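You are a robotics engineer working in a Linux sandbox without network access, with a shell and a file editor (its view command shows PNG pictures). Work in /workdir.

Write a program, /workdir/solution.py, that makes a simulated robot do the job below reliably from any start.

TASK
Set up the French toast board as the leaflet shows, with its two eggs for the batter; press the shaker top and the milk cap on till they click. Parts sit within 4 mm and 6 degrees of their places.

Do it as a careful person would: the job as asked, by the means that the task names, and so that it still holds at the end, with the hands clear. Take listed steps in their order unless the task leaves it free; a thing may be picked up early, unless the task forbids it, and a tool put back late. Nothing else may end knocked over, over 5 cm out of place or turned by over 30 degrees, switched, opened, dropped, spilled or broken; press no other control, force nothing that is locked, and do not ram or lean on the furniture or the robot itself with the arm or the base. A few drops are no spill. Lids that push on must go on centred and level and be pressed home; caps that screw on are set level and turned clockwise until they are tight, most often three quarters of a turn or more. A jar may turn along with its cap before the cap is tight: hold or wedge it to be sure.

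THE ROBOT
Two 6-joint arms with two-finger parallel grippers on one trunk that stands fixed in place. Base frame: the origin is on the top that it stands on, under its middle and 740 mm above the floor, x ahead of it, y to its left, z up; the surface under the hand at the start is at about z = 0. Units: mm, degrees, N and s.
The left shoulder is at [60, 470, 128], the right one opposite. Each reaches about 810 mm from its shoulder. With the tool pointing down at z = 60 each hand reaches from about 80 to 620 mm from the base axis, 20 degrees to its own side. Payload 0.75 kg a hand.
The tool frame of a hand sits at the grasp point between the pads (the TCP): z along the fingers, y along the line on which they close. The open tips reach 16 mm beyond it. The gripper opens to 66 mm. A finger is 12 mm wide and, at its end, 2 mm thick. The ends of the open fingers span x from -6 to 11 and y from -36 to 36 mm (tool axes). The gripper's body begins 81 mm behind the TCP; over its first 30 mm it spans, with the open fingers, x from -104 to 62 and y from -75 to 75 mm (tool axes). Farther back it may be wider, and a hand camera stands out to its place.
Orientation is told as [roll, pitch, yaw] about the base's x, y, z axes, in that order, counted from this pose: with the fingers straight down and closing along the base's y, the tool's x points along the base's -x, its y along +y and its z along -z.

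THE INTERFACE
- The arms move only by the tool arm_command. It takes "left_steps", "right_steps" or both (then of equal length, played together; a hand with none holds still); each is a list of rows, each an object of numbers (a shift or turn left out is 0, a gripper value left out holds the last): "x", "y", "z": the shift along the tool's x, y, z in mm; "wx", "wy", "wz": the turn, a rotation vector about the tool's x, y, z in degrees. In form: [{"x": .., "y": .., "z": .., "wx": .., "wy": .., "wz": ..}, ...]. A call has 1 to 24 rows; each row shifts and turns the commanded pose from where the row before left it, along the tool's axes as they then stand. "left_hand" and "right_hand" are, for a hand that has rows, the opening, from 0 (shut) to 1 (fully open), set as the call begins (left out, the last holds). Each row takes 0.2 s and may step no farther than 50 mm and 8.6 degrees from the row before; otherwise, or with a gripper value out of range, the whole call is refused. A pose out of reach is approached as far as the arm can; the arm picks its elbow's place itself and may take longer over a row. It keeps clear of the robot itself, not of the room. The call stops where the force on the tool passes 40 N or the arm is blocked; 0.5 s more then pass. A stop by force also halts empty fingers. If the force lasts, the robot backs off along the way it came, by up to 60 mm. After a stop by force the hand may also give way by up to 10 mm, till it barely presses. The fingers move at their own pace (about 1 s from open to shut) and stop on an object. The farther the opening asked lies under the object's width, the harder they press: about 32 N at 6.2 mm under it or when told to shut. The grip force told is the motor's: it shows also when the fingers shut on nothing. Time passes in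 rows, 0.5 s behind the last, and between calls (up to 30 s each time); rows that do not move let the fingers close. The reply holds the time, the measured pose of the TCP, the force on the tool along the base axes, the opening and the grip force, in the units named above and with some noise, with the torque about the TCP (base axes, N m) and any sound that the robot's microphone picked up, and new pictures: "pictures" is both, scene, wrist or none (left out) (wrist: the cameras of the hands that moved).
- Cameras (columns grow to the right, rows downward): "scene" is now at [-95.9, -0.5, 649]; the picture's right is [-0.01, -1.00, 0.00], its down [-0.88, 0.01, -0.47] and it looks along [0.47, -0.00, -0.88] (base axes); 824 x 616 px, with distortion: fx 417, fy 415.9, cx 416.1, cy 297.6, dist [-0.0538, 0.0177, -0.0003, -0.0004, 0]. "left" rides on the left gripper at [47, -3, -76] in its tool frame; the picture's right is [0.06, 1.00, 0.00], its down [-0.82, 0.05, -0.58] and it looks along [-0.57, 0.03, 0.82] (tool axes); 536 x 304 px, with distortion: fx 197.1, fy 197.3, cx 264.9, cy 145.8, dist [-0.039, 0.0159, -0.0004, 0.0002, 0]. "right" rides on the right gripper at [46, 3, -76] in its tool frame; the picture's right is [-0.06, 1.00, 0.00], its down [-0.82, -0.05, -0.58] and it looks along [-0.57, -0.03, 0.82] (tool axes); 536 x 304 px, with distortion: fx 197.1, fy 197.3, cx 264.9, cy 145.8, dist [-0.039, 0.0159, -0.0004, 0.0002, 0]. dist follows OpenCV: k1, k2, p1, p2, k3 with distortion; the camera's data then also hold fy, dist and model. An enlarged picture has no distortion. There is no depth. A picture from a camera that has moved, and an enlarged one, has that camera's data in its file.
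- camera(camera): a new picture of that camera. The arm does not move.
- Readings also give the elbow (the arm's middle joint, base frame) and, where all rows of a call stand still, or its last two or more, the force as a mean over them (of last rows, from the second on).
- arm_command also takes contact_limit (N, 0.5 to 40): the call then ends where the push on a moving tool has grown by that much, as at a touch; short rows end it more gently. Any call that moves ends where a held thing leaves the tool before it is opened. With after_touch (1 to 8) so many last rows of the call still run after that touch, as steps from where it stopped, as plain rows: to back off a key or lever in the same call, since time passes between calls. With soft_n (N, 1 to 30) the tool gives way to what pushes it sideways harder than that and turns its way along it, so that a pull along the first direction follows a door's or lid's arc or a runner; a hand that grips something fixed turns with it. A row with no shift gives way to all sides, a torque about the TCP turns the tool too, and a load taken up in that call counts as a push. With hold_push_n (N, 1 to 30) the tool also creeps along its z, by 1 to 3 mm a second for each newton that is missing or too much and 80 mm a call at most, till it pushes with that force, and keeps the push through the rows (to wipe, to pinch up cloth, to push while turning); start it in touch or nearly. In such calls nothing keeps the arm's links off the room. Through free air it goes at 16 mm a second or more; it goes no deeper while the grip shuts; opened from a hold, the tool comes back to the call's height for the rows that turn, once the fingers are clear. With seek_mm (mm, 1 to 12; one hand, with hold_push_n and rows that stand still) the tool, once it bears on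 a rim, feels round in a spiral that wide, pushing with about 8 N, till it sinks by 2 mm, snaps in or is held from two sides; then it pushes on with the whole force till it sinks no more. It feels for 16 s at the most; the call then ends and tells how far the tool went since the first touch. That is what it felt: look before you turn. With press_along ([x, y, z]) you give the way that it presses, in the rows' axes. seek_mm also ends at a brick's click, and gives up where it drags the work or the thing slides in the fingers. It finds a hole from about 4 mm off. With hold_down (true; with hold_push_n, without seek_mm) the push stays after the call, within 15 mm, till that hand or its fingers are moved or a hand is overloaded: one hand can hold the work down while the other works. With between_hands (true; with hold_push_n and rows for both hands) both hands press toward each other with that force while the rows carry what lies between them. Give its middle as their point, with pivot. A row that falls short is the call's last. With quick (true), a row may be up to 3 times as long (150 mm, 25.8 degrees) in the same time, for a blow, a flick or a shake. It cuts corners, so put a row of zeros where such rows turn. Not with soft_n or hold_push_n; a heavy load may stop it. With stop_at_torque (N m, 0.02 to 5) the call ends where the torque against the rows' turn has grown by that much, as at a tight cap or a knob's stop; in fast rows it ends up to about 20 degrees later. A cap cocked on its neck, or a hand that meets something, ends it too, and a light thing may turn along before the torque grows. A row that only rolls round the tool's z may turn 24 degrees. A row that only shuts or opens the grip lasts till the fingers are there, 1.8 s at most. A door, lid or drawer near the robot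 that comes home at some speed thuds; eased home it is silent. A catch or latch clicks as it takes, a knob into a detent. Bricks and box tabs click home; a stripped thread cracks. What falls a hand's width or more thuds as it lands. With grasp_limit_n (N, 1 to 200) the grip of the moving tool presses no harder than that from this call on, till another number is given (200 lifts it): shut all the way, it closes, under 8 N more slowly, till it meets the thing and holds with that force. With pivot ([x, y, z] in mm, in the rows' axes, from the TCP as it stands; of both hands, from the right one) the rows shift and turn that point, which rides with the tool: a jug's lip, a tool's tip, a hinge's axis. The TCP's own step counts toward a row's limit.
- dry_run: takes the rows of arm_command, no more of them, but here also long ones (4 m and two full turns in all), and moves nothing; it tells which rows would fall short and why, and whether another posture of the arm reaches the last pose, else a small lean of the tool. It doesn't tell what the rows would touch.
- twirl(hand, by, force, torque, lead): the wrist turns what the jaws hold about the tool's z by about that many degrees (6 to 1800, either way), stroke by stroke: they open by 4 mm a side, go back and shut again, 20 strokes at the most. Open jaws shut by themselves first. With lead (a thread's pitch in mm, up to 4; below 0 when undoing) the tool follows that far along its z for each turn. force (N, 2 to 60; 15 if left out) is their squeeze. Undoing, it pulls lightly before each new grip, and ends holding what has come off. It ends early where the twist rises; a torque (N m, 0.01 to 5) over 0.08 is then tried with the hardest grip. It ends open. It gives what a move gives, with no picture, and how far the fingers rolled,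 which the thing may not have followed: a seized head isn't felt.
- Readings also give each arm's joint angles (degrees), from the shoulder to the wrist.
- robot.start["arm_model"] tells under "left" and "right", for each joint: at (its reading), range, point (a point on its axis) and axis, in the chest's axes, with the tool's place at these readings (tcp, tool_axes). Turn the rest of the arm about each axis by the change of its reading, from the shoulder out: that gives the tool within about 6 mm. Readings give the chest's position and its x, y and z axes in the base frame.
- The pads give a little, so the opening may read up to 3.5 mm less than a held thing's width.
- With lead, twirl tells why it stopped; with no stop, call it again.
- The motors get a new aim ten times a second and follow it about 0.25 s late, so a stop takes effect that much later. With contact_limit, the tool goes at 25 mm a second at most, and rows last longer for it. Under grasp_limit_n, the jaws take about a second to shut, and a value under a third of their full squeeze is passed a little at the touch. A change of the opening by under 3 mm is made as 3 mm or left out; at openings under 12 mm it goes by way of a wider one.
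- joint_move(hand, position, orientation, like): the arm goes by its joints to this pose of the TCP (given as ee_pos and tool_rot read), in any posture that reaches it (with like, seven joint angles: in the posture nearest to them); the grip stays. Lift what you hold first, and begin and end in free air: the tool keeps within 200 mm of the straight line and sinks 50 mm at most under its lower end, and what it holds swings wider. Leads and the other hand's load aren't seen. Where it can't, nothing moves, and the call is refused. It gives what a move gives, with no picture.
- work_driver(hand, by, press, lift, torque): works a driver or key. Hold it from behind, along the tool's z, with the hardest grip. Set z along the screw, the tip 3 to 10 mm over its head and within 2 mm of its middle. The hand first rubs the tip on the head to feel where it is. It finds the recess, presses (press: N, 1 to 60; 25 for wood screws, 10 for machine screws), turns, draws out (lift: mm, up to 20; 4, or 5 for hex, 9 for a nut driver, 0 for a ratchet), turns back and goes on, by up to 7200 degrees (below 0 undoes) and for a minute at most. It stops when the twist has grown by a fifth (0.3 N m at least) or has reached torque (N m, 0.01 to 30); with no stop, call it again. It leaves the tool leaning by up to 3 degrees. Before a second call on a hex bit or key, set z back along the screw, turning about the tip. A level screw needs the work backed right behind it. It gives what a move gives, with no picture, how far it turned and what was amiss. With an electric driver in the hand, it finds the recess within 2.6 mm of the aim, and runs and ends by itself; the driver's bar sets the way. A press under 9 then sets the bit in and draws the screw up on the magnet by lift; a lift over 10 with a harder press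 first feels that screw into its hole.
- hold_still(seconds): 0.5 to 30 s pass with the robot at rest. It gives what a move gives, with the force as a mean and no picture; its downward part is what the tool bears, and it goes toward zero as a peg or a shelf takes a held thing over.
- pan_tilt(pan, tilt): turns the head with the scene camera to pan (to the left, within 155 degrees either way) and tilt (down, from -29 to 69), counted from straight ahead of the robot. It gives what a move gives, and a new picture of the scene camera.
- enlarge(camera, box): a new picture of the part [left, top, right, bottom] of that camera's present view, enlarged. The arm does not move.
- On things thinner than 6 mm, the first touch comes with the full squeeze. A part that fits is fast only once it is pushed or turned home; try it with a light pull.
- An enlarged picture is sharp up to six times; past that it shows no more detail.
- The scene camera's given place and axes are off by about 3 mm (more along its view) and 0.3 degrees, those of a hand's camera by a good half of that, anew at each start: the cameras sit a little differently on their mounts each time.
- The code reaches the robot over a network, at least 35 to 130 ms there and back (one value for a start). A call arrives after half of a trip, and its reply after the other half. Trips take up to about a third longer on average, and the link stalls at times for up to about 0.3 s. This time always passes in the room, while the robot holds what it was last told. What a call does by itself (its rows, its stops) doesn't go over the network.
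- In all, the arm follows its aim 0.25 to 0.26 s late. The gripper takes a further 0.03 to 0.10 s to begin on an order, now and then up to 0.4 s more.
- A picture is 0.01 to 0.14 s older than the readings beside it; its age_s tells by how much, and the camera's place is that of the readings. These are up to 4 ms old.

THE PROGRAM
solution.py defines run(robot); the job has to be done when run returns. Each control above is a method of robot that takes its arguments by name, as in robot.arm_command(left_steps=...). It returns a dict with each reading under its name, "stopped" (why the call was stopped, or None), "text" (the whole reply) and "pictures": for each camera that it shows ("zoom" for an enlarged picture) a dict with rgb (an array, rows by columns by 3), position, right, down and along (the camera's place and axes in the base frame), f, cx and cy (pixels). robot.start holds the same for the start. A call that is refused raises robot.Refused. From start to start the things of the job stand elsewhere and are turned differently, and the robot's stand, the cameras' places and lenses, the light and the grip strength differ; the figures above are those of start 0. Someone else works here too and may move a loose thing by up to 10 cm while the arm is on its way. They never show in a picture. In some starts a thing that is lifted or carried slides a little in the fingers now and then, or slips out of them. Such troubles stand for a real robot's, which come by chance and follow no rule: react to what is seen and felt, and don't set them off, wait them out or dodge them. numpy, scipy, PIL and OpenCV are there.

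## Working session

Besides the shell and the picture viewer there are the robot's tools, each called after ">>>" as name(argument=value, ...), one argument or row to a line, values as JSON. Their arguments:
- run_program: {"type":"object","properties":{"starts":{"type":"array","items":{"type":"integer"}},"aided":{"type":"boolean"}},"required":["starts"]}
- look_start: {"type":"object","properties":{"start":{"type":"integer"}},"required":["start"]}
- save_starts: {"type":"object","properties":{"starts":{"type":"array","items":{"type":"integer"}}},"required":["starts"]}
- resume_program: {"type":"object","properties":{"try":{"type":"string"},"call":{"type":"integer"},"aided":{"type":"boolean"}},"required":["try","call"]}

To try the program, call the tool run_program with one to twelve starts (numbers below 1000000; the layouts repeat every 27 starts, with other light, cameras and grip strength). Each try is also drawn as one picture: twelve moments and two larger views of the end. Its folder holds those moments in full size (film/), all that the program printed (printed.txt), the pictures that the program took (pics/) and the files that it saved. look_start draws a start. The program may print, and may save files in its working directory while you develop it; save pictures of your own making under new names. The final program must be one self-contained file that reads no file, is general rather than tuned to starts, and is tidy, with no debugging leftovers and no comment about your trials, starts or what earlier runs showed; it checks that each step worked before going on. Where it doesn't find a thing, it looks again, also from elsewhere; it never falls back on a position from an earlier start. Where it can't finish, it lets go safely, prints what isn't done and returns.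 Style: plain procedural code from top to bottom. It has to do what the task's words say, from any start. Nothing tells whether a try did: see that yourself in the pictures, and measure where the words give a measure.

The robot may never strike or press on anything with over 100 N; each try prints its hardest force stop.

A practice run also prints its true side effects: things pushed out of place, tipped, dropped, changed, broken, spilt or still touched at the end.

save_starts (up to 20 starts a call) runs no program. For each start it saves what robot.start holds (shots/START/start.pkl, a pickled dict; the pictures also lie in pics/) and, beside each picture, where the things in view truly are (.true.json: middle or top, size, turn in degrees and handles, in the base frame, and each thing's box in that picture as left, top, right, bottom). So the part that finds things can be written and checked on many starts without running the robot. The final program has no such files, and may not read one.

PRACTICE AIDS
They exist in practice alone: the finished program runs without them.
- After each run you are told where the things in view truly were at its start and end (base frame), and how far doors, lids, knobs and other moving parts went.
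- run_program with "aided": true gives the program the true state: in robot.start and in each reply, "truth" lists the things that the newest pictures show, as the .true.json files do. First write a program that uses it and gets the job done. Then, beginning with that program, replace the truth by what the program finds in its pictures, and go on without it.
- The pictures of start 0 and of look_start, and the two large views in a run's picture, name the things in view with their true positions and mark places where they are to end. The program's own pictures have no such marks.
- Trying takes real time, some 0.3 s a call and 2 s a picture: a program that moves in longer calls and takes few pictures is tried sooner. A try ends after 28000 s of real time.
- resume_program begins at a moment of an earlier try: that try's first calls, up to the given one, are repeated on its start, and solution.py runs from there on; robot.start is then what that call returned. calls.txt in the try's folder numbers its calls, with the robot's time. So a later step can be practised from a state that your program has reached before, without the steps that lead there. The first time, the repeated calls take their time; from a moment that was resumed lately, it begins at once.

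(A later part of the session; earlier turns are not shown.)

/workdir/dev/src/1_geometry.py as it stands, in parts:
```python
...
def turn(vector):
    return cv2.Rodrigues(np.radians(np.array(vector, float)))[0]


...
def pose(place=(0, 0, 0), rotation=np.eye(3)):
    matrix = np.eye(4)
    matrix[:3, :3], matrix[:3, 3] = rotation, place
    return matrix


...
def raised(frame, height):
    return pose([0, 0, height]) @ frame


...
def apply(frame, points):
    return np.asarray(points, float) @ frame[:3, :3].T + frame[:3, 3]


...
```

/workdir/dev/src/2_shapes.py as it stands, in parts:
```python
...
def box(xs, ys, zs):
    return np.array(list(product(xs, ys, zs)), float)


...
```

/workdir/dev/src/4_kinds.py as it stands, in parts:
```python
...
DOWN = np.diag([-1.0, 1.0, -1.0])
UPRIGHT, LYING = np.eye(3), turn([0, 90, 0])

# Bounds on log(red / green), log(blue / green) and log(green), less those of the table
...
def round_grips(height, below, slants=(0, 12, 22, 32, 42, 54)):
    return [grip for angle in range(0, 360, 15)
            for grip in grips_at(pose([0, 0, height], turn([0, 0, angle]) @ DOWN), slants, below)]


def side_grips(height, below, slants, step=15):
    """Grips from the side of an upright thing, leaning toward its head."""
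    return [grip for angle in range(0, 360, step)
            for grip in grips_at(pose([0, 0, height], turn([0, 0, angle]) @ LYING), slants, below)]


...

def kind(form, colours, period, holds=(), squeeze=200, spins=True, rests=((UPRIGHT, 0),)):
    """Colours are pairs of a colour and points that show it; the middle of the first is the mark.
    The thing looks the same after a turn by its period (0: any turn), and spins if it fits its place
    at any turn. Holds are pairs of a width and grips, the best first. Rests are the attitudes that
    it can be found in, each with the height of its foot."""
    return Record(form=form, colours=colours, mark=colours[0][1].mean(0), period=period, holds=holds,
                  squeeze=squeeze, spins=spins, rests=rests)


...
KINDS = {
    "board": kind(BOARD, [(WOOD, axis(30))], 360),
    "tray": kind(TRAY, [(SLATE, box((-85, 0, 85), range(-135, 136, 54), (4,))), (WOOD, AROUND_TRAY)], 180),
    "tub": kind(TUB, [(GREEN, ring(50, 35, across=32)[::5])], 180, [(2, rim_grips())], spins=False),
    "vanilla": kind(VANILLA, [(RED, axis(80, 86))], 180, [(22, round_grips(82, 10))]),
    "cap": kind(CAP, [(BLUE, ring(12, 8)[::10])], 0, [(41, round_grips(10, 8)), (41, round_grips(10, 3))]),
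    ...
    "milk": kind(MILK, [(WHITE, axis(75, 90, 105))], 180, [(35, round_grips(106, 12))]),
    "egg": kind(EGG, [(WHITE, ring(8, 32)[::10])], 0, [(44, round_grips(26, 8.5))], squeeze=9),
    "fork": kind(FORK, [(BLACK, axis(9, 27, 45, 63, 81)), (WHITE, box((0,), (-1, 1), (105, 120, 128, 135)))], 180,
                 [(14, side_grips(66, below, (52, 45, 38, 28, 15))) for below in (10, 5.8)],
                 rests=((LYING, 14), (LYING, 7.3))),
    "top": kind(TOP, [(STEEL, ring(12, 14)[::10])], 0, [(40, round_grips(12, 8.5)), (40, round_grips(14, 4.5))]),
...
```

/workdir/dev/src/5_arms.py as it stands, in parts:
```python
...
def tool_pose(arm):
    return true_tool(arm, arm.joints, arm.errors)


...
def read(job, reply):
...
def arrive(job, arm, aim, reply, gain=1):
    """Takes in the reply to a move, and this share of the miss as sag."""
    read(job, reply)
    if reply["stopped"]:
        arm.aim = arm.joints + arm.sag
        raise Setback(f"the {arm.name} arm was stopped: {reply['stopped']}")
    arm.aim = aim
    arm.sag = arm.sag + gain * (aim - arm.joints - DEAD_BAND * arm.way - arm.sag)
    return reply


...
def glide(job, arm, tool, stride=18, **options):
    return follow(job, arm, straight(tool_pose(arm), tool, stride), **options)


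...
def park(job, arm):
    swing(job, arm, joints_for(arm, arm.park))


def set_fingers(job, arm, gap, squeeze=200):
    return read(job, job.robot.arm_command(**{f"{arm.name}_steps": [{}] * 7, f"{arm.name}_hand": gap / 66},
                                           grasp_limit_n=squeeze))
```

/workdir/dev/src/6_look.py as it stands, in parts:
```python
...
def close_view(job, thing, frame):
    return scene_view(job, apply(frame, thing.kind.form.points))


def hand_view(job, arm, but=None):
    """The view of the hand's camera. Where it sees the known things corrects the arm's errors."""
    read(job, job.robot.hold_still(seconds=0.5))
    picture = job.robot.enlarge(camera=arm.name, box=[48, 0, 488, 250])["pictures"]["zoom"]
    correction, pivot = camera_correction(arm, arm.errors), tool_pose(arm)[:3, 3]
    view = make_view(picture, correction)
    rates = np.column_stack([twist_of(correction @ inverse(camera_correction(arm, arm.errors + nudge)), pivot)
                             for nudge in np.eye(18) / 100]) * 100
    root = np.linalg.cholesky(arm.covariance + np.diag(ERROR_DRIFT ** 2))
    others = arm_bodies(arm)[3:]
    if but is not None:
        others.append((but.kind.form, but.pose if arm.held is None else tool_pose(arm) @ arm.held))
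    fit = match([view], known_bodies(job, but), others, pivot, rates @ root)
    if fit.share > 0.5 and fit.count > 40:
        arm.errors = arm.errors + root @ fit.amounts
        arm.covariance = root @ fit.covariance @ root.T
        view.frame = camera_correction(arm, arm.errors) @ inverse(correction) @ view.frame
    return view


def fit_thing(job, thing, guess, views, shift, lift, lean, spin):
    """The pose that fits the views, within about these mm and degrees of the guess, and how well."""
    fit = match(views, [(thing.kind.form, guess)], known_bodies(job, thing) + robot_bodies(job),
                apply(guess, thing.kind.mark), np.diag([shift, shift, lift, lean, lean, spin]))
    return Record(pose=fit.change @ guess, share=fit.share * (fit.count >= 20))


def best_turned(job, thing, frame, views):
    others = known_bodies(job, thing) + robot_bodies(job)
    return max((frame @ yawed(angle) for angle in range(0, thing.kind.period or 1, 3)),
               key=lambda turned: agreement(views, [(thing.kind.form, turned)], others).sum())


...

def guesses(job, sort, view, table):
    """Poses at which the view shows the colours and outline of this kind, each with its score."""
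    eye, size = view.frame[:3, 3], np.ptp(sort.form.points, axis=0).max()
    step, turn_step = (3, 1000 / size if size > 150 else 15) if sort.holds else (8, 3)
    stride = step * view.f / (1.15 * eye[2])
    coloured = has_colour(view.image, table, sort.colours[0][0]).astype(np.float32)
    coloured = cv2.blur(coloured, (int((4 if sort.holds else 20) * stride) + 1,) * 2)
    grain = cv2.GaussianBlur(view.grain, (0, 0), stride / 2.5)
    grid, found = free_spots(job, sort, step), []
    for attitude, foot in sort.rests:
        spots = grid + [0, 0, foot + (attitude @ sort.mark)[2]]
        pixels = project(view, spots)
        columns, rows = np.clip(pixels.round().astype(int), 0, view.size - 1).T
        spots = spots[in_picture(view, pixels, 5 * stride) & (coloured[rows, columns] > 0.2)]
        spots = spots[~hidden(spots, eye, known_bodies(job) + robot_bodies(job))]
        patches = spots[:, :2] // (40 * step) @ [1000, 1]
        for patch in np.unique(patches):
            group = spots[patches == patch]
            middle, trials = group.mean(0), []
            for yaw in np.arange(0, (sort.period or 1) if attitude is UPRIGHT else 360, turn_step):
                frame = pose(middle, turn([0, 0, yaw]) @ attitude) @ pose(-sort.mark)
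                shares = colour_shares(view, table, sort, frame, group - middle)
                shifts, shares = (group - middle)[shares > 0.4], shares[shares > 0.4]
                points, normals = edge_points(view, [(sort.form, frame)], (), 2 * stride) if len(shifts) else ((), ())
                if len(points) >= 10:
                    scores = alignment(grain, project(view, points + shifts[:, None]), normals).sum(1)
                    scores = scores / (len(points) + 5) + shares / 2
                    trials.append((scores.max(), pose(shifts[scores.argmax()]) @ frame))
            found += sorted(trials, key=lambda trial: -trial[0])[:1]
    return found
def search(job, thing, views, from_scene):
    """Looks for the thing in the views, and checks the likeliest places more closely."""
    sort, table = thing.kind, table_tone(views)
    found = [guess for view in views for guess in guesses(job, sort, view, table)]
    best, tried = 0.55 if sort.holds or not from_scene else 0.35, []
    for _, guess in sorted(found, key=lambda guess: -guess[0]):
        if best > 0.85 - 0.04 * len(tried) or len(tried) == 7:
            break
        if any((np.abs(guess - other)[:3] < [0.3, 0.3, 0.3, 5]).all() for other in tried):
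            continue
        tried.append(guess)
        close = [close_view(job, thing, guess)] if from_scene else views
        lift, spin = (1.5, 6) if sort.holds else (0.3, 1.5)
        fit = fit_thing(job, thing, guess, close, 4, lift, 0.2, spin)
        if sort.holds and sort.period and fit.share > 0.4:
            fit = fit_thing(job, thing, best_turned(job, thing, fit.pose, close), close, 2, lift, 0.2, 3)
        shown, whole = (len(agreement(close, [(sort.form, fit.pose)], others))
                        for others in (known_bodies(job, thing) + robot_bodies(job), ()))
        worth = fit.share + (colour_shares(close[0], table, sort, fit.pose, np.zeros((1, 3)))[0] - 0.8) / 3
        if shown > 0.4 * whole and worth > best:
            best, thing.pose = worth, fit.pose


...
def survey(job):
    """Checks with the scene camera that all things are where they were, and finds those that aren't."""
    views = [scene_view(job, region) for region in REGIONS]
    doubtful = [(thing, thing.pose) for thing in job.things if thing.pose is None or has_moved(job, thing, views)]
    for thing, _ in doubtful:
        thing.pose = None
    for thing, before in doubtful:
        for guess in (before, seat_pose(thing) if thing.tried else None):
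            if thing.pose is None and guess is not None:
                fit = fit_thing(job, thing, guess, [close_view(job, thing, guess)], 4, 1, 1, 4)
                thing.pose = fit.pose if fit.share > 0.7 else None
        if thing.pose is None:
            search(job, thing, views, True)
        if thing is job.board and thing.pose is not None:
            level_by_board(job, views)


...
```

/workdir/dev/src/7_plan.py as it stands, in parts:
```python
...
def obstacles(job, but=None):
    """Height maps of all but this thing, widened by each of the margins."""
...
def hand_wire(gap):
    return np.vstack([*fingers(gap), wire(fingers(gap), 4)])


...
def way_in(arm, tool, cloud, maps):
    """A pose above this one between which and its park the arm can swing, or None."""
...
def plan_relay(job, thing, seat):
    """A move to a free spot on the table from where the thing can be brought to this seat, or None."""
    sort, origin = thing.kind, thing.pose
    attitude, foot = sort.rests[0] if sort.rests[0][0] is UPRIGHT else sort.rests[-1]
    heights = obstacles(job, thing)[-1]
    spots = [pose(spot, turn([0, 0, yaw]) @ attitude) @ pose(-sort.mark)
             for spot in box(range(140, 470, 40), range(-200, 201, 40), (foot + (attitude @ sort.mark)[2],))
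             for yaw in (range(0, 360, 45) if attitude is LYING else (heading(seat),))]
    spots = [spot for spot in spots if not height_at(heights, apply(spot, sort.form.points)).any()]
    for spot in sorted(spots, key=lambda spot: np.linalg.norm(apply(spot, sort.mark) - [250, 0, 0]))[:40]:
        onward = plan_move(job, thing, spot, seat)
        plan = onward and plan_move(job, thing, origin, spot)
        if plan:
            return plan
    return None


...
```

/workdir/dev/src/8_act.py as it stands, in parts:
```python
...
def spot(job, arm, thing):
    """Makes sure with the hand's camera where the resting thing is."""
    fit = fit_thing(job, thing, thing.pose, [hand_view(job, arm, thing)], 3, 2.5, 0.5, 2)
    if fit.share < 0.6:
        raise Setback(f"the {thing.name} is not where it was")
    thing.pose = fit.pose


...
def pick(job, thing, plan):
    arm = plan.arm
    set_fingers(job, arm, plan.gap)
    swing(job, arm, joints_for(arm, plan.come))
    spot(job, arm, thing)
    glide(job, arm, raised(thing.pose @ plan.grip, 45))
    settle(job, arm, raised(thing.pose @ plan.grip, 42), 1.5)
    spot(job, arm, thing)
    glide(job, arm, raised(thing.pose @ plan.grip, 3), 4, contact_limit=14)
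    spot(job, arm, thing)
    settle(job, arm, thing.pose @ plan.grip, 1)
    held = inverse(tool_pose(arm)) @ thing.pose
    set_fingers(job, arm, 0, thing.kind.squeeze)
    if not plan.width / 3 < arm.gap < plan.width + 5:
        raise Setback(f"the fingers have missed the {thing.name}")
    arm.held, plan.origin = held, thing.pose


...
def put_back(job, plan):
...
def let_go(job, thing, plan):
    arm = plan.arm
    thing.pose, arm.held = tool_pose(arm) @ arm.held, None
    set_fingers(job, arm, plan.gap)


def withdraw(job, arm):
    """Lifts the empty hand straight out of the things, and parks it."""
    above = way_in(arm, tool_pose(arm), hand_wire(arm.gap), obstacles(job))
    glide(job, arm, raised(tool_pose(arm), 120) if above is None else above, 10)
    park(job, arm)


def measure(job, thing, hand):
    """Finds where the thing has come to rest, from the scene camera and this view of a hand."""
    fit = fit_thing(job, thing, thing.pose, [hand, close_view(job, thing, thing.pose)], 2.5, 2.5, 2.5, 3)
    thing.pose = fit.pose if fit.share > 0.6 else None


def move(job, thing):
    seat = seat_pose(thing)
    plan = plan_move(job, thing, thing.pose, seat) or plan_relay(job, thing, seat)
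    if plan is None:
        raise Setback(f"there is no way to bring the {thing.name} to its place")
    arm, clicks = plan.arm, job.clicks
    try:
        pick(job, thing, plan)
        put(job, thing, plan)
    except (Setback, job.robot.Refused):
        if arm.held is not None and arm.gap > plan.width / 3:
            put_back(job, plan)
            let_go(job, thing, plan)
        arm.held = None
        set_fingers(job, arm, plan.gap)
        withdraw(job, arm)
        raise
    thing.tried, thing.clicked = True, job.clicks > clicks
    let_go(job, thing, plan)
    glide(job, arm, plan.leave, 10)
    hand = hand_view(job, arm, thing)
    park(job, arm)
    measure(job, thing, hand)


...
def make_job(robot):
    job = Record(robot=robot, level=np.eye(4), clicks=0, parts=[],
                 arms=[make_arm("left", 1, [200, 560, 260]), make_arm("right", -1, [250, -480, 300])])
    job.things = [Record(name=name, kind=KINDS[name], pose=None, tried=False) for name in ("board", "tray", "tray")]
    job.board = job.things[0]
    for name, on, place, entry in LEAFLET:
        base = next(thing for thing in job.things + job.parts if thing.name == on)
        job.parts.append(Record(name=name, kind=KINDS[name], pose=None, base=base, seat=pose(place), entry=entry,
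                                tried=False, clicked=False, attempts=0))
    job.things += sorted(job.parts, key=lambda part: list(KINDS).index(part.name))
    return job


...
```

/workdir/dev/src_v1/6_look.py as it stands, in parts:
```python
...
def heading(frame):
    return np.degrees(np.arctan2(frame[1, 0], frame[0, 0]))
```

View /workdir/runs/016_start9/film.png

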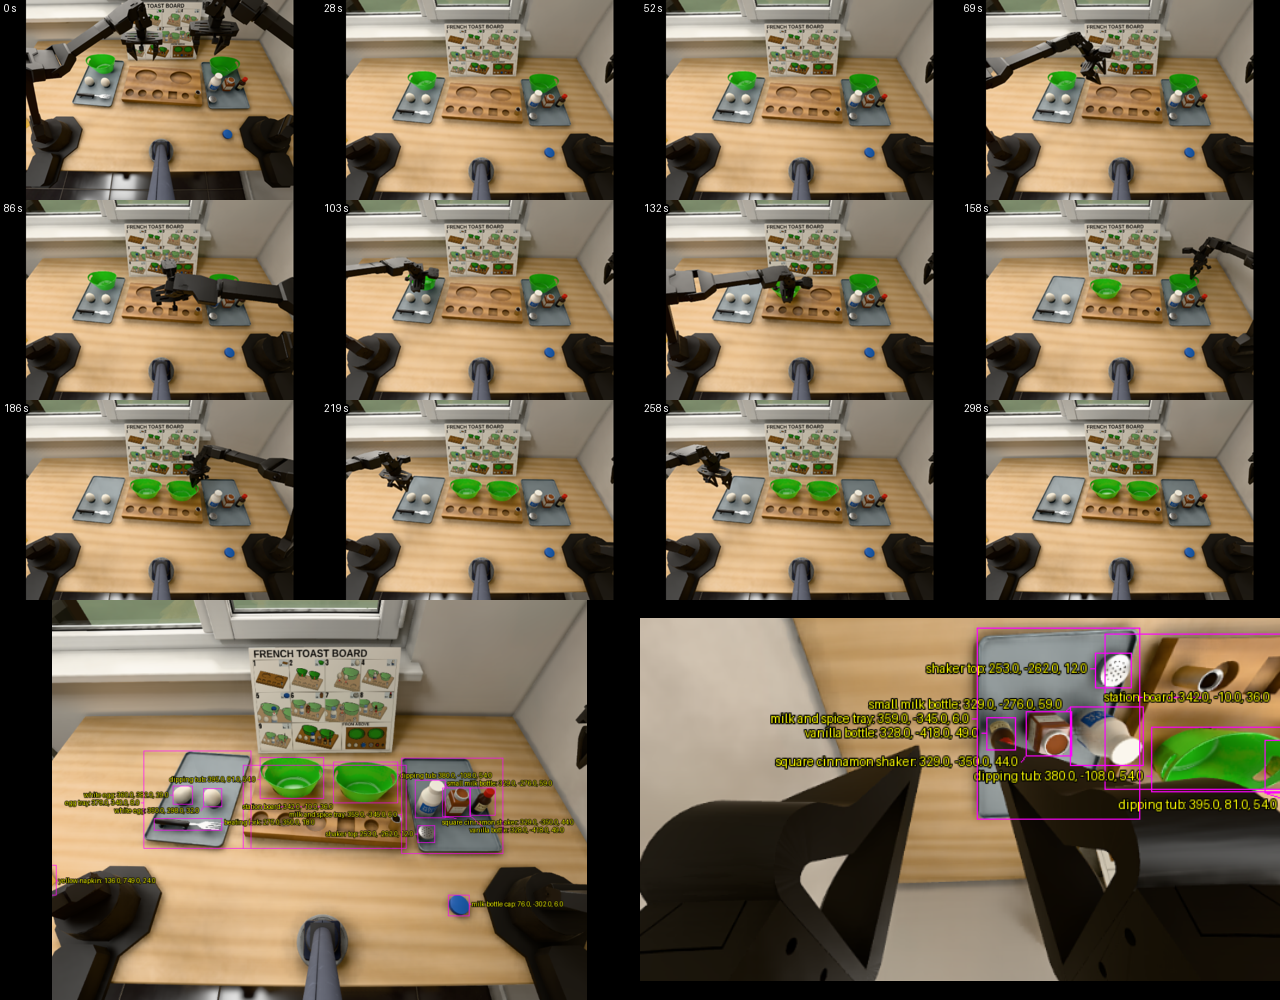

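```bash
cd /workdir/dev; python - <<'E'
def sub(f,a,b,n=1):
    s=open('src/'+f).read(); assert s.count(a)>=1,(f,a); open('src/'+f,'w').write(s.replace(a,b) if n==0 else s.replace(a,b,n))
sub('5_arms.py','''        arm.aim = arm.joints + arm.sag
''','''        arm.aim = arm.joints + arm.sag
        arm.held = None if "left the tool" in reply["stopped"] else arm.held
''')
sub('4_kinds.py','''spins=True, rests=((UPRIGHT, 0),)):''','''spins=True, rests=((0, 0),), falls=()):''')
sub('4_kinds.py','''Rests are the attitudes that
    it can be found in, each with the height of its foot."""''','''Rests are pairs of a tilt and a
    height over the ground at which it is laid out, falls further tilts that it may have after a slip."""''')
sub('4_kinds.py','''spins=spins, rests=rests)''','''spins=spins, rests=rests, falls=falls)


def resting(sort, lean, yaw):
    """The pose, so tilted and turned, with the mark over the origin and the lowest point at z = 0."""
    frame = pose(rotation=turn([0, 0, yaw]) @ turn([0, lean, 0])) @ pose(-sort.mark)
    return raised(frame, -apply(frame, sort.form.points)[:, 2].min())''')
sub('4_kinds.py','''UPRIGHT, LYING = np.eye(3), turn([0, 90, 0])
''','')
sub('4_kinds.py','turn([0, 0, angle]) @ LYING)','turn([0, 0, angle]) @ turn([0, 90, 0]))')
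sub('4_kinds.py','rests=((LYING, 14), (LYING, 7.3))','rests=((90, 6.7), (90, 0))')
sub('4_kinds.py','[(44, round_grips(26, 8.5))], squeeze=9)','[(44, round_grips(26, 8.5))], squeeze=9,\n                falls=(25, 50, 75, 100, 125))')
sub('6_look.py','def guesses(job, sort, view, table):','def guesses(job, sort, rests, view, table):')
sub('6_look.py','''    for attitude, foot in sort.rests:
        spots = grid + [0, 0, foot + (attitude @ sort.mark)[2]]
''','''    for lean, foot in rests:
        rise = foot + apply(resting(sort, lean, 0), sort.mark)[2]
        spots = grid + [0, 0, rise]
''')
sub('6_look.py','''(sort.period or 1) if attitude is UPRIGHT else 360, turn_step):
                frame = pose(middle, turn([0, 0, yaw]) @ attitude) @ pose(-sort.mark)
''','''360 if lean % 180 else sort.period or 1, turn_step):
                frame = pose(middle + [0, 0, foot - rise]) @ resting(sort, lean, yaw)
''')
sub('6_look.py','''    found = [guess for view in views for guess in guesses(job, sort, view, table)]
''','''    rests = [*sort.rests, *((lean, 0) for lean in sort.falls if thing.lean > 1)]
    found = [guess for view in views for guess in guesses(job, sort, rests, view, table)]
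''')
sub('6_look.py','''        close = [close_view(job, thing, guess)] if from_scene else views
        lift, spin = (1.5, 6) if sort.holds else (0.3, 1.5)
        fit = fit_thing(job, thing, guess, close, 4, lift, 0.2, spin)
        if sort.holds and sort.period and fit.share > 0.4:
            fit = fit_thing(job, thing, best_turned(job, thing, fit.pose, close), close, 2, lift, 0.2, 3)
''','''        close = [close_view(job, thing, guess), *thing.glimpses] if from_scene else views
        lift, spin = (1.5 + thing.lean / 3, 6) if sort.holds else (0.3, 1.5)
        fit = fit_thing(job, thing, guess, close, 4, lift, thing.lean, spin)
        if sort.holds and fit.share > 0.4:
            fit = fit_thing(job, thing, best_turned(job, thing, fit.pose, close), close, 2, lift, thing.lean, 3)
''')
sub('6_look.py','''                fit = fit_thing(job, thing, guess, [close_view(job, thing, guess)], 4, 1, 1, 4)''','''                fit = fit_thing(job, thing, guess, [close_view(job, thing, guess), *thing.glimpses], 4, 1, 1, 4)''')
sub('6_look.py','''        if thing is job.board and thing.pose is not None:''','''        thing.glimpses = []
        if thing is job.board and thing.pose is not None:''')
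sub('7_plan.py','''    attitude, foot = sort.rests[0] if sort.rests[0][0] is UPRIGHT else sort.rests[-1]
''','''    lean = sort.rests[0][0]
''')
sub('7_plan.py','''    spots = [pose(spot, turn([0, 0, yaw]) @ attitude) @ pose(-sort.mark)
             for spot in box(range(140, 470, 40), range(-200, 201, 40), (foot + (attitude @ sort.mark)[2],))
             for yaw in (range(0, 360, 45) if attitude is LYING else (heading(seat),))]''','''    spots = [pose(spot) @ resting(sort, lean, yaw) for spot in box(range(140, 470, 40), range(-200, 201, 40), (0,))
             for yaw in (range(0, 360, 45) if lean else (heading(seat),))]''')
sub('8_act.py','''[hand_view(job, arm, thing)], 3, 2.5, 0.5, 2)
    if fit.share < 0.6:
''','''[hand_view(job, arm, thing)], 3, 2.5, 0.5 + thing.lean / 3, 2)
    if fit.share < 0.6:
        thing.pose = None
''')
sub('8_act.py','''def withdraw(job, arm):
    """Lifts the empty hand straight out of the things, and parks it."""
    above = way_in(arm, tool_pose(arm), hand_wire(arm.gap), obstacles(job))
    glide(job, arm, raised(tool_pose(arm), 120) if above is None else above, 10)
    park(job, arm)
''','''def withdraw(job, arm, thing):
    """Lifts the empty hand straight out of the things, looks back at this one, and parks."""
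    above = way_in(arm, tool_pose(arm), hand_wire(arm.gap), obstacles(job))
    glide(job, arm, raised(tool_pose(arm), 120) if above is None else above, 10)
    thing.glimpses = [hand_view(job, arm, thing)]
    park(job, arm)
''')
sub('8_act.py','''def measure(job, thing, hand):
    """Finds where the thing has come to rest, from the scene camera and this view of a hand."""
    fit = fit_thing(job, thing, thing.pose, [hand, close_view(job, thing, thing.pose)], 2.5, 2.5, 2.5, 3)
    thing.pose = fit.pose if fit.share > 0.6 else None
''','''def measure(job, thing):
    """Finds where the thing has come to rest, from the scene camera and the hand's last view."""
    fit = fit_thing(job, thing, thing.pose, [close_view(job, thing, thing.pose), *thing.glimpses], 2.5, 2.5, 2.5, 3)
    if fit.share > 0.6:
        thing.pose, thing.lean, thing.glimpses = fit.pose, 0.2, []
    else:
        thing.pose, thing.lean = None, 9
''')
sub('8_act.py','''        if arm.held is not None and arm.gap > plan.width / 3:
            put_back(job, plan)
            let_go(job, thing, plan)
        arm.held = None
        set_fingers(job, arm, plan.gap)
        withdraw(job, arm)
        raise
''','''        if arm.held is not None and arm.gap > plan.width / 3:
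            put_back(job, plan)
            let_go(job, thing, plan)
        arm.held = None
        set_fingers(job, arm, plan.gap)
        withdraw(job, arm, thing)
        raise
''')
sub('8_act.py','''    arm.held, plan.origin = held, thing.pose
''','''    arm.held, plan.origin, thing.pose, thing.lean = held, thing.pose, None, 9
''')
sub('8_act.py','''    hand = hand_view(job, arm, thing)
    park(job, arm)
    measure(job, thing, hand)
''','''    thing.glimpses = [hand_view(job, arm, thing)]
    park(job, arm)
    measure(job, thing)
''')
sub('8_act.py','''        withdraw(job, arm)
''','''        withdraw(job, arm, lid)
    measure(job, lid)
''')
sub('8_act.py','''Record(name=name, kind=KINDS[name], pose=None, tried=False) for name''','''Record(name=name, kind=KINDS[name], pose=None, tried=False, lean=0.2, glimpses=[]) for name''')
sub('8_act.py','''tried=False, clicked=False, attempts=0))''','''tried=False, clicked=False, attempts=0, lean=0.2, glimpses=[]))''')
sub('6_look.py','''    if but is not None:
        others.append((but.kind.form, but.pose if arm.held is None else tool_pose(arm) @ arm.held))
''','''    if arm.held is not None or but is not None and but.pose is not None:
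        others.append((but.kind.form, but.pose if arm.held is None else tool_pose(arm) @ arm.held))
''')
E
./build.sh; timeout 300 python testsurvey.py "(9,)"; timeout 200 python testplan.py "(20,)" | tail -n 15
```

```text
9 boa:.95 tra:.70/.39 tra:.70/.49 tub:.75 tub:.75 van:.73/.10 cap:.94 sha:.90 mil:.79 egg:.97 egg:.85 for:.79 top:.95 31 45
20 0 tub:l14 tub:r15 egg:l22 RELAY[260.  80.]l egg:r12 milk:r0 cap:r12 shak:r0 top:r22 vani:r0 RELAY[305.  80.]l fork:r15/75 fork:r38/38 21
```

>>> run_program(
  starts=[3,9],
  aided=true,
)

```text
start 3: the program ran to its end; ended at 957 s after 794 calls; force stops 0; side effects: none; picture: runs/017_start3/film.png
truly, at the start (base frame, mm): station board middle [321.0, -10.0, 36.0], turned -91.0 degrees; dipping tub middle [474.0, 370.0, 42.0], turned -90.0 degrees; dipping tub middle [515.0, -424.0, 42.0], turned -111.0 degrees; white egg middle [361.0, 415.0, 32.0], turned -90.0 degrees; white egg middle [361.0, 325.0, 32.0], turned -90.0 degrees; small milk bottle middle [429.0, -319.0, 59.0], turned -111.0 degrees; square cinnamon shaker middle [403.0, -388.0, 44.0], turned -111.0 degrees; vanilla bottle middle [379.0, -452.0, 49.0], turned -111.0 degrees; beating fork middle [282.0, 370.0, 18.0], turned 180.0 degrees; milk bottle cap middle [173.0, -302.0, 6.0], turned 72.0 degrees; shaker top middle [90.0, -289.0, 8.0], turned 42.0 degrees; french toast board leaflet middle [630.0, 5.0, 133.0], turned -92.0 degrees; milk and spice tray middle [433.0, -393.0, 6.0], turned -111.0 degrees; egg tray middle [386.0, 370.0, 8.0], turned -90.0 degrees
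truly, at the end (base frame, mm): station board middle [322.0, -10.0, 36.0], turned -91.0 degrees; dipping tub middle [361.0, 62.0, 66.0], turned -102.0 degrees; dipping tub middle [365.0, -106.0, 54.0], turned -91.0 degrees; white egg middle [257.0, 153.0, 42.0], turned -137.0 degrees; white egg middle [256.0, 91.0, 44.0], turned -121.0 degrees; small milk bottle middle [254.0, 13.0, 71.0], turned -119.0 degrees; square cinnamon shaker middle [253.0, -63.0, 56.0], turned -91.0 degrees; vanilla bottle middle [252.0, -127.0, 61.0], turned -91.0 degrees; beating fork middle [250.0, -182.0, 118.0], turned -72.0 degrees; milk bottle cap middle [254.0, 13.0, 123.0], turned 55.0 degrees; shaker top middle [253.0, -63.0, 91.0], turned 58.0 degrees; yellow napkin middle [136.0, 749.0, 24.0], its own corners [[103.0, 779.0, 1.0], [124.0, 631.0, 5.0], [165.0, 775.0, 59.0], [144.0, 873.0, -11.0]], 22% lying open; milk and spice tray middle [433.0, -393.0, 6.0], turned -111.0 degrees; egg tray middle [367.0, 257.0, 28.0], turned -106.0 degrees
Setback: the tub is not where it was
Not done: tub, fork

start 9: the program ran to its end; ended at 1005 s after 906 calls; force stops 0; side effects: none; picture: runs/017_start9/film.png
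truly, at the start (base frame, mm): station board middle [342.0, -10.0, 36.0], turned -94.0 degrees; dipping tub middle [466.0, 332.0, 42.0], turned -95.0 degrees; dipping tub middle [447.0, -345.0, 42.0], turned -90.0 degrees; white egg middle [358.0, 387.0, 32.0], turned -95.0 degrees; white egg middle [350.0, 298.0, 32.0], turned -95.0 degrees; small milk bottle middle [329.0, -276.0, 59.0], turned -90.0 degrees; square cinnamon shaker middle [329.0, -350.0, 44.0], turned -90.0 degrees; vanilla bottle middle [328.0, -418.0, 49.0], turned -90.0 degrees; beating fork middle [275.0, 349.0, 18.0], turned 175.0 degrees; milk bottle cap middle [76.0, -302.0, 6.0], turned 109.0 degrees; shaker top middle [253.0, -262.0, 12.0], turned -129.0 degrees; french toast board leaflet middle [637.0, -6.0, 133.0], turned -89.0 degrees; milk and spice tray middle [359.0, -345.0, 6.0], turned -90.0 degrees; egg tray middle [379.0, 340.0, 8.0], turned -95.0 degrees
truly, at the end (base frame, mm): station board middle [343.0, -10.0, 36.0], turned -94.0 degrees; dipping tub middle [406.0, 251.0, 56.0], turned 1.0 degrees; dipping tub middle [395.0, 83.0, 54.0], turned -93.0 degrees; white egg middle [288.0, 159.0, 44.0], turned -126.0 degrees; white egg middle [283.0, 94.0, 44.0], turned -128.0 degrees; small milk bottle middle [276.0, 18.0, 71.0], turned 69.0 degrees; square cinnamon shaker middle [271.0, -59.0, 56.0], turned -94.0 degrees; vanilla bottle middle [466.0, -246.0, 44.0], turned -78.0 degrees; beating fork middle [275.0, 349.0, 18.0], turned 175.0 degrees; milk bottle cap middle [276.0, 18.0, 123.0], turned 12.0 degrees; shaker top middle [277.0, -115.0, 85.0], turned -83.0 degrees; yellow napkin middle [136.0, 749.0, 24.0], its own corners [[103.0, 779.0, 1.0], [124.0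, 631.0, 5.0], [165.0, 775.0, 59.0], [144.0, 873.0, -11.0]], 22% lying open; egg tray middle [379.0, 340.0, 8.0], turned -95.0 degrees; milk and spice tray middle [380.0, -175.0, 52.0], turned -78.0 degrees
Setback: the shaker doesn't go in
Setback: the shaker doesn't go in
Setback: the top is not in the hand as it should be
Setback: the tub is not where it was
Setback: the tub is not where it was
Not done: tub, top, vanilla, fork
```

View /workdir/runs/017_start3/film.png

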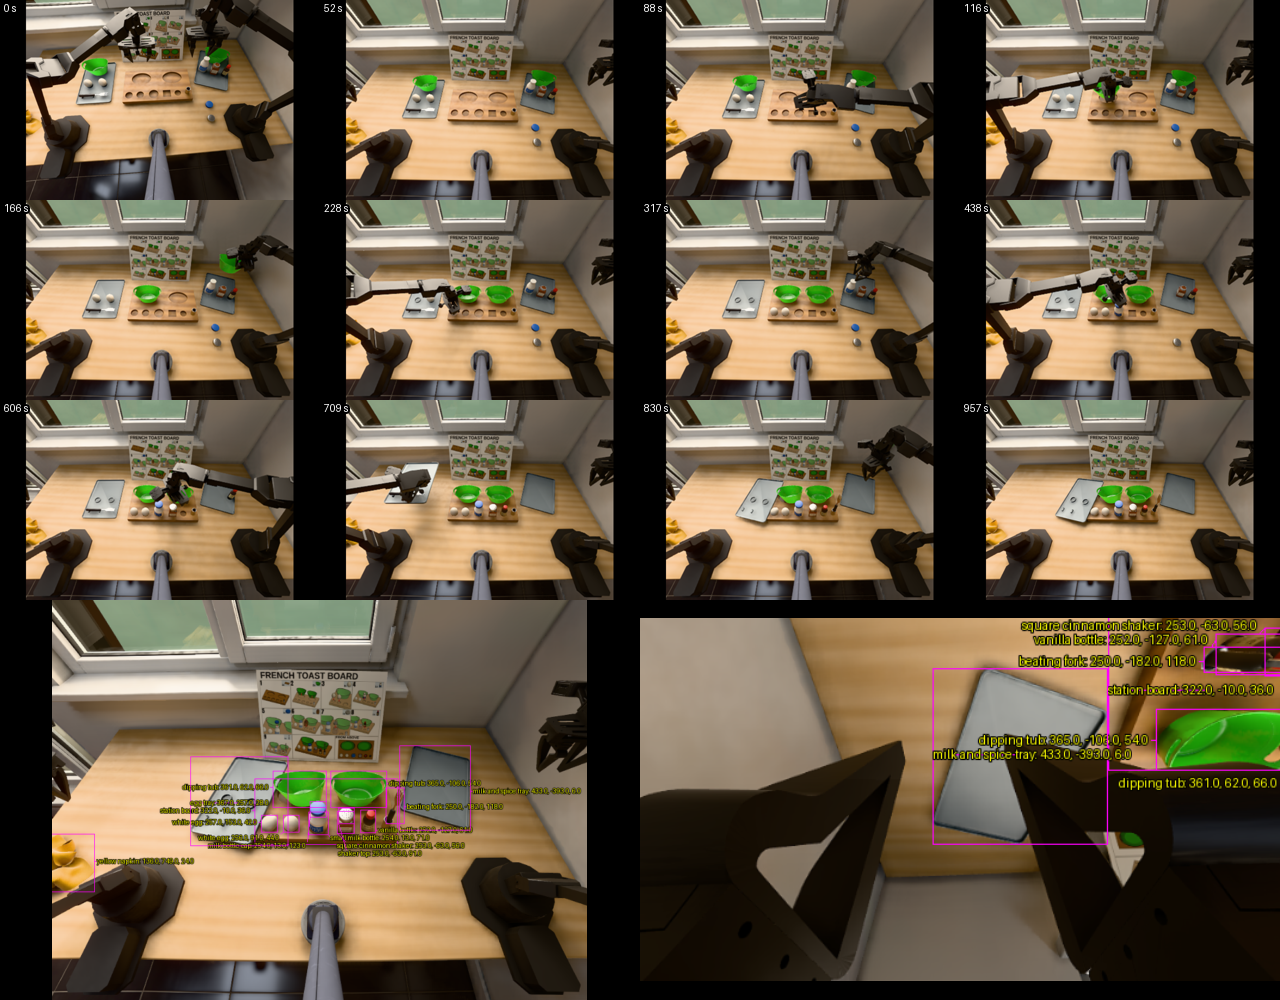

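```bash
cd /workdir/runs/017_start3; grep -E "PLAN|SEAT|LOWER|SOUND|PRINT|STOP|END|fit measure" debug.txt | cut -c1-190
```

```text
[60] PLAN tub left gap 32 tilt 14 q [ 21.   6. 118.  -8.  46. -54.] -> [ 62.  25.  86. -13.  66. -15.] 0.4s total 130s pics 39
[93]   LOWER 1.7
[99]   fit measure tub 2 share 0.86 n 639 d [ 0.7 -0.3 -1.3 -0.6  0.3 -2. ] [364.   80.6  16.2] yaw 87.0 tilt 0.9 | e-t [-4.7 -2.8  0.7] yaw -93.0 tilt 0 z 16.0
[102] SEAT tub [  1.8  -0.4   0.2  -1.3   0.5 178.1] True False
[102] PLAN tub right gap 32 tilt 15 q [  6.   8. 114.  -4.  44. -79.] -> [ 57.  11. 106. -13.  52. -42.] 0.5s total 185s pics 51
[139]   LOWER 1.6
[145]   fit measure tub 2 share 0.77 n 671 d [ 0.5 -0.2 -0.8  0.   0.7 -0.7] [ 359.7 -107.7   16.7] yaw 88.3 tilt 0.8 | e-t [-4.8 -1.5  1.2] yaw -91.0 tilt 0 z 16.0
[148] SEAT tub [  0.1  -1.    0.7  -0.5   1.1 179.4] True False
[148] PLAN egg left gap 66 tilt 0 q [ 10.   3. 126.   1.  52.  -6.] -> [ 57.  12. 111.   1.  58.  -5.] 1.3s total 240s pics 63
[182]   LOWER 0.7
[188]   fit measure egg 2 share 0.97 n 120 d [ 0.3 -0.5 -1.  -0.2  0.4  0.1] [253.1 154.2  15.7] yaw -46.1 tilt 0.5 | e-t [-3.7 -1.7 -0.3] yaw -137.0 tilt 0 z 16.0
[191] SEAT egg [ 0.4  0.3 -0.3 -0.5 -0.1 45. ] True False
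[191] PLAN egg left gap 66 tilt 12 q [ 32.   9. 118. -12.  58. 114.] -> [ 67.  23.  94. -11.  68. 115.] 1.3s total 290s pics 75
[232]   LOWER 0.2
[238]   fit measure egg 2 share 0.99 n 127 d [-0.2  0.3  0.4 -0.   0.2  0. ] [251.6  89.   16.6] yaw -31.1 tilt 0.2 | e-t [-4.3 -2.   0.6] yaw -121.0 tilt 0 z 16.0
[241] SEAT egg [ 0.7  0.1  0.6 -0.2 -0.1 60. ] True False
[241] PLAN milk right gap 57 tilt 12 q [ 17.   8. 103.  11.  65. -69.] -> [68. 26. 73.  0. 69. -6.] 1.4s total 347s pics 87
[283]   LOWER 1.6
[289]   fit measure milk 2 share 0.71 n 351 d [-0.2 -0.5 -1.4 -0.4  0.1  0.1] [249.4  10.9  16.2] yaw 88.7 tilt 0.3 | e-t [-4.4 -1.8  0.2] yaw -119.0 tilt 0 z 16.0
[292] SEAT milk [  0.7  -0.6   0.2  -0.4   0.2 179.8] True False
[292] PLAN cap right gap 63 tilt 12 q [ 46.  -8. 145.  13.  49.  52.] -> [64. 34. 58. 11. 87. 95.] 0.7s total 410s pics 99
[332]   LOWER 0.5
[338]   fit measure cap 2 share 0.97 n 266 d [ 0.   0.9 -0.1  0.  -0.1  0.1] [249.6  11.5 118.2] yaw -16.4 tilt 0.2 | e-t [-3.4 -1.5  0.4] yaw 54.0 tilt 0 z 118.0
[341] SEAT cap [   0.1    0.     0.5    0.    -0.1 -105. ] True False
[354]   LOWER 1.3
[365] SOUND snap F [-1.8, 3.1, 23.2] [1.0, -0.1, 0.6]
[371]   fit measure cap 2 share 0.94 n 269 d [ 0.2 -0.2 -1.   0.   0.2 -0.1] [249.7  11.2 117.5] yaw -16.4 tilt 0.2 | e-t [-4.3 -1.8  0.7] yaw 55.0 tilt 0 z 117.0
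[374] SEAT cap [  -0.2   -0.    -0.2    0.1   -0.  -105.1] True True
[374] PLAN shaker right gap 56 tilt 0 q [ 14.   5. 111.  -1.  64. -10.] -> [65. 22. 85. -1. 74. 22.] 0.6s total 502s pics 117
[408]   LOWER 14.1
[426]   LOWER 14.7
[447]   LOWER 0.3
[453]   fit measure shaker 2 share 0.81 n 490 d [-0.4 -0.7  0.5 -0.3 -0.1 -0. ] [248.2 -64.7  16.9] yaw 88.9 tilt 0.1 | e-t [-3.9 -1.7  0.4] yaw -91.0 tilt 0 z 16.0
[456] SEAT shaker [   0.4   -0.4    0.9    0.     0.2 -180. ] True False
[456] PLAN top right gap 62 tilt 12 q [ 86.  -7. 144.  -6.  54. -16.] -> [ 70.  27.  77. -10.  85. -47.] 0.6s total 605s pics 133
[492]   LOWER -2.1
[498]   fit measure top 2 share 0.84 n 250 d [ 0.8 -0.3 -0.1  0.3  0.1 -0. ] [248.9 -64.7  83.7] yaw 13.9 tilt 0.4 | e-t [-3.1 -1.7 -0.1] yaw 57.0 tilt 0 z 84.0
[501] SEAT top [  0.   -0.9  -1.7   0.3  -0.3 -75. ] True False
[515]   LOWER 2.4
[526] SOUND snap F [0.2, 0.4, 0.0] [-0.6, -1.3, 23.7]
[532]   fit measure top 2 share 0.73 n 228 d [ 0.1 -0.5 -0.6  0.   0.1 -0. ] [248.8 -64.3  82.9] yaw 13.9 tilt 0.4 | e-t [-4.2 -1.4  0.1] yaw 58.0 tilt 0 z 83.0
[535] SEAT top [  0.4  -0.8  -2.5   0.4  -0.3 -75. ] True True
[535] PLAN vanilla right gap 44 tilt 0 q [  4.  -1. 118.  -1.  63. -20.] -> [ 61.  11. 100.  -1.  69.  18.] 1.1s total 701s pics 151
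[571]   LOWER 0.2
[577]   fit measure vanilla 2 share 0.80 n 241 d [-0.3 -1.   0.3 -0.2  0.2  0.1] [ 247.  -129.5   16.5] yaw 89.2 tilt 0.2 | e-t [-4.  -2.3 -0. ] yaw -91.0 tilt 0 z 16.0
[580] SEAT vanilla [   1.1   -0.3    0.5    0.3   -0.  -179.7] True False
[580] PLAN fork left gap 36 tilt 52 q [ 49.  18. 127. -33.  80. 162.] -> [  76.   46.   54.  -12.   45. -159.] 2.0s total 760s pics 163
[637]   LOWER 10.9
[643]   fit measure fork 2 share 0.43 n 458 d [ 0.2 -1.7 -0.8 -1.8 -0.1 -3.9] [ 245.7 -185.2   30.9] yaw 99.9 tilt 1.5 | e-t [-4.3 -0.9  0.8] yaw -72.0 tilt 0 z 30.0
[696] PLAN tub left gap 32 tilt 14 q [  45.   15.   99.    7.   54. -115.] -> [ 61.  21.  92. -12.  61. -25.] 0.4s total 961s pics 207
[705] PRINT Setback: the tub is not where it was
[716] SEAT fork [-474.6  283.5  -18.6   93.6   34.8   90.9] False False
[794] PRINT Not done: tub, fork
[794] END 1077s pics 244
```

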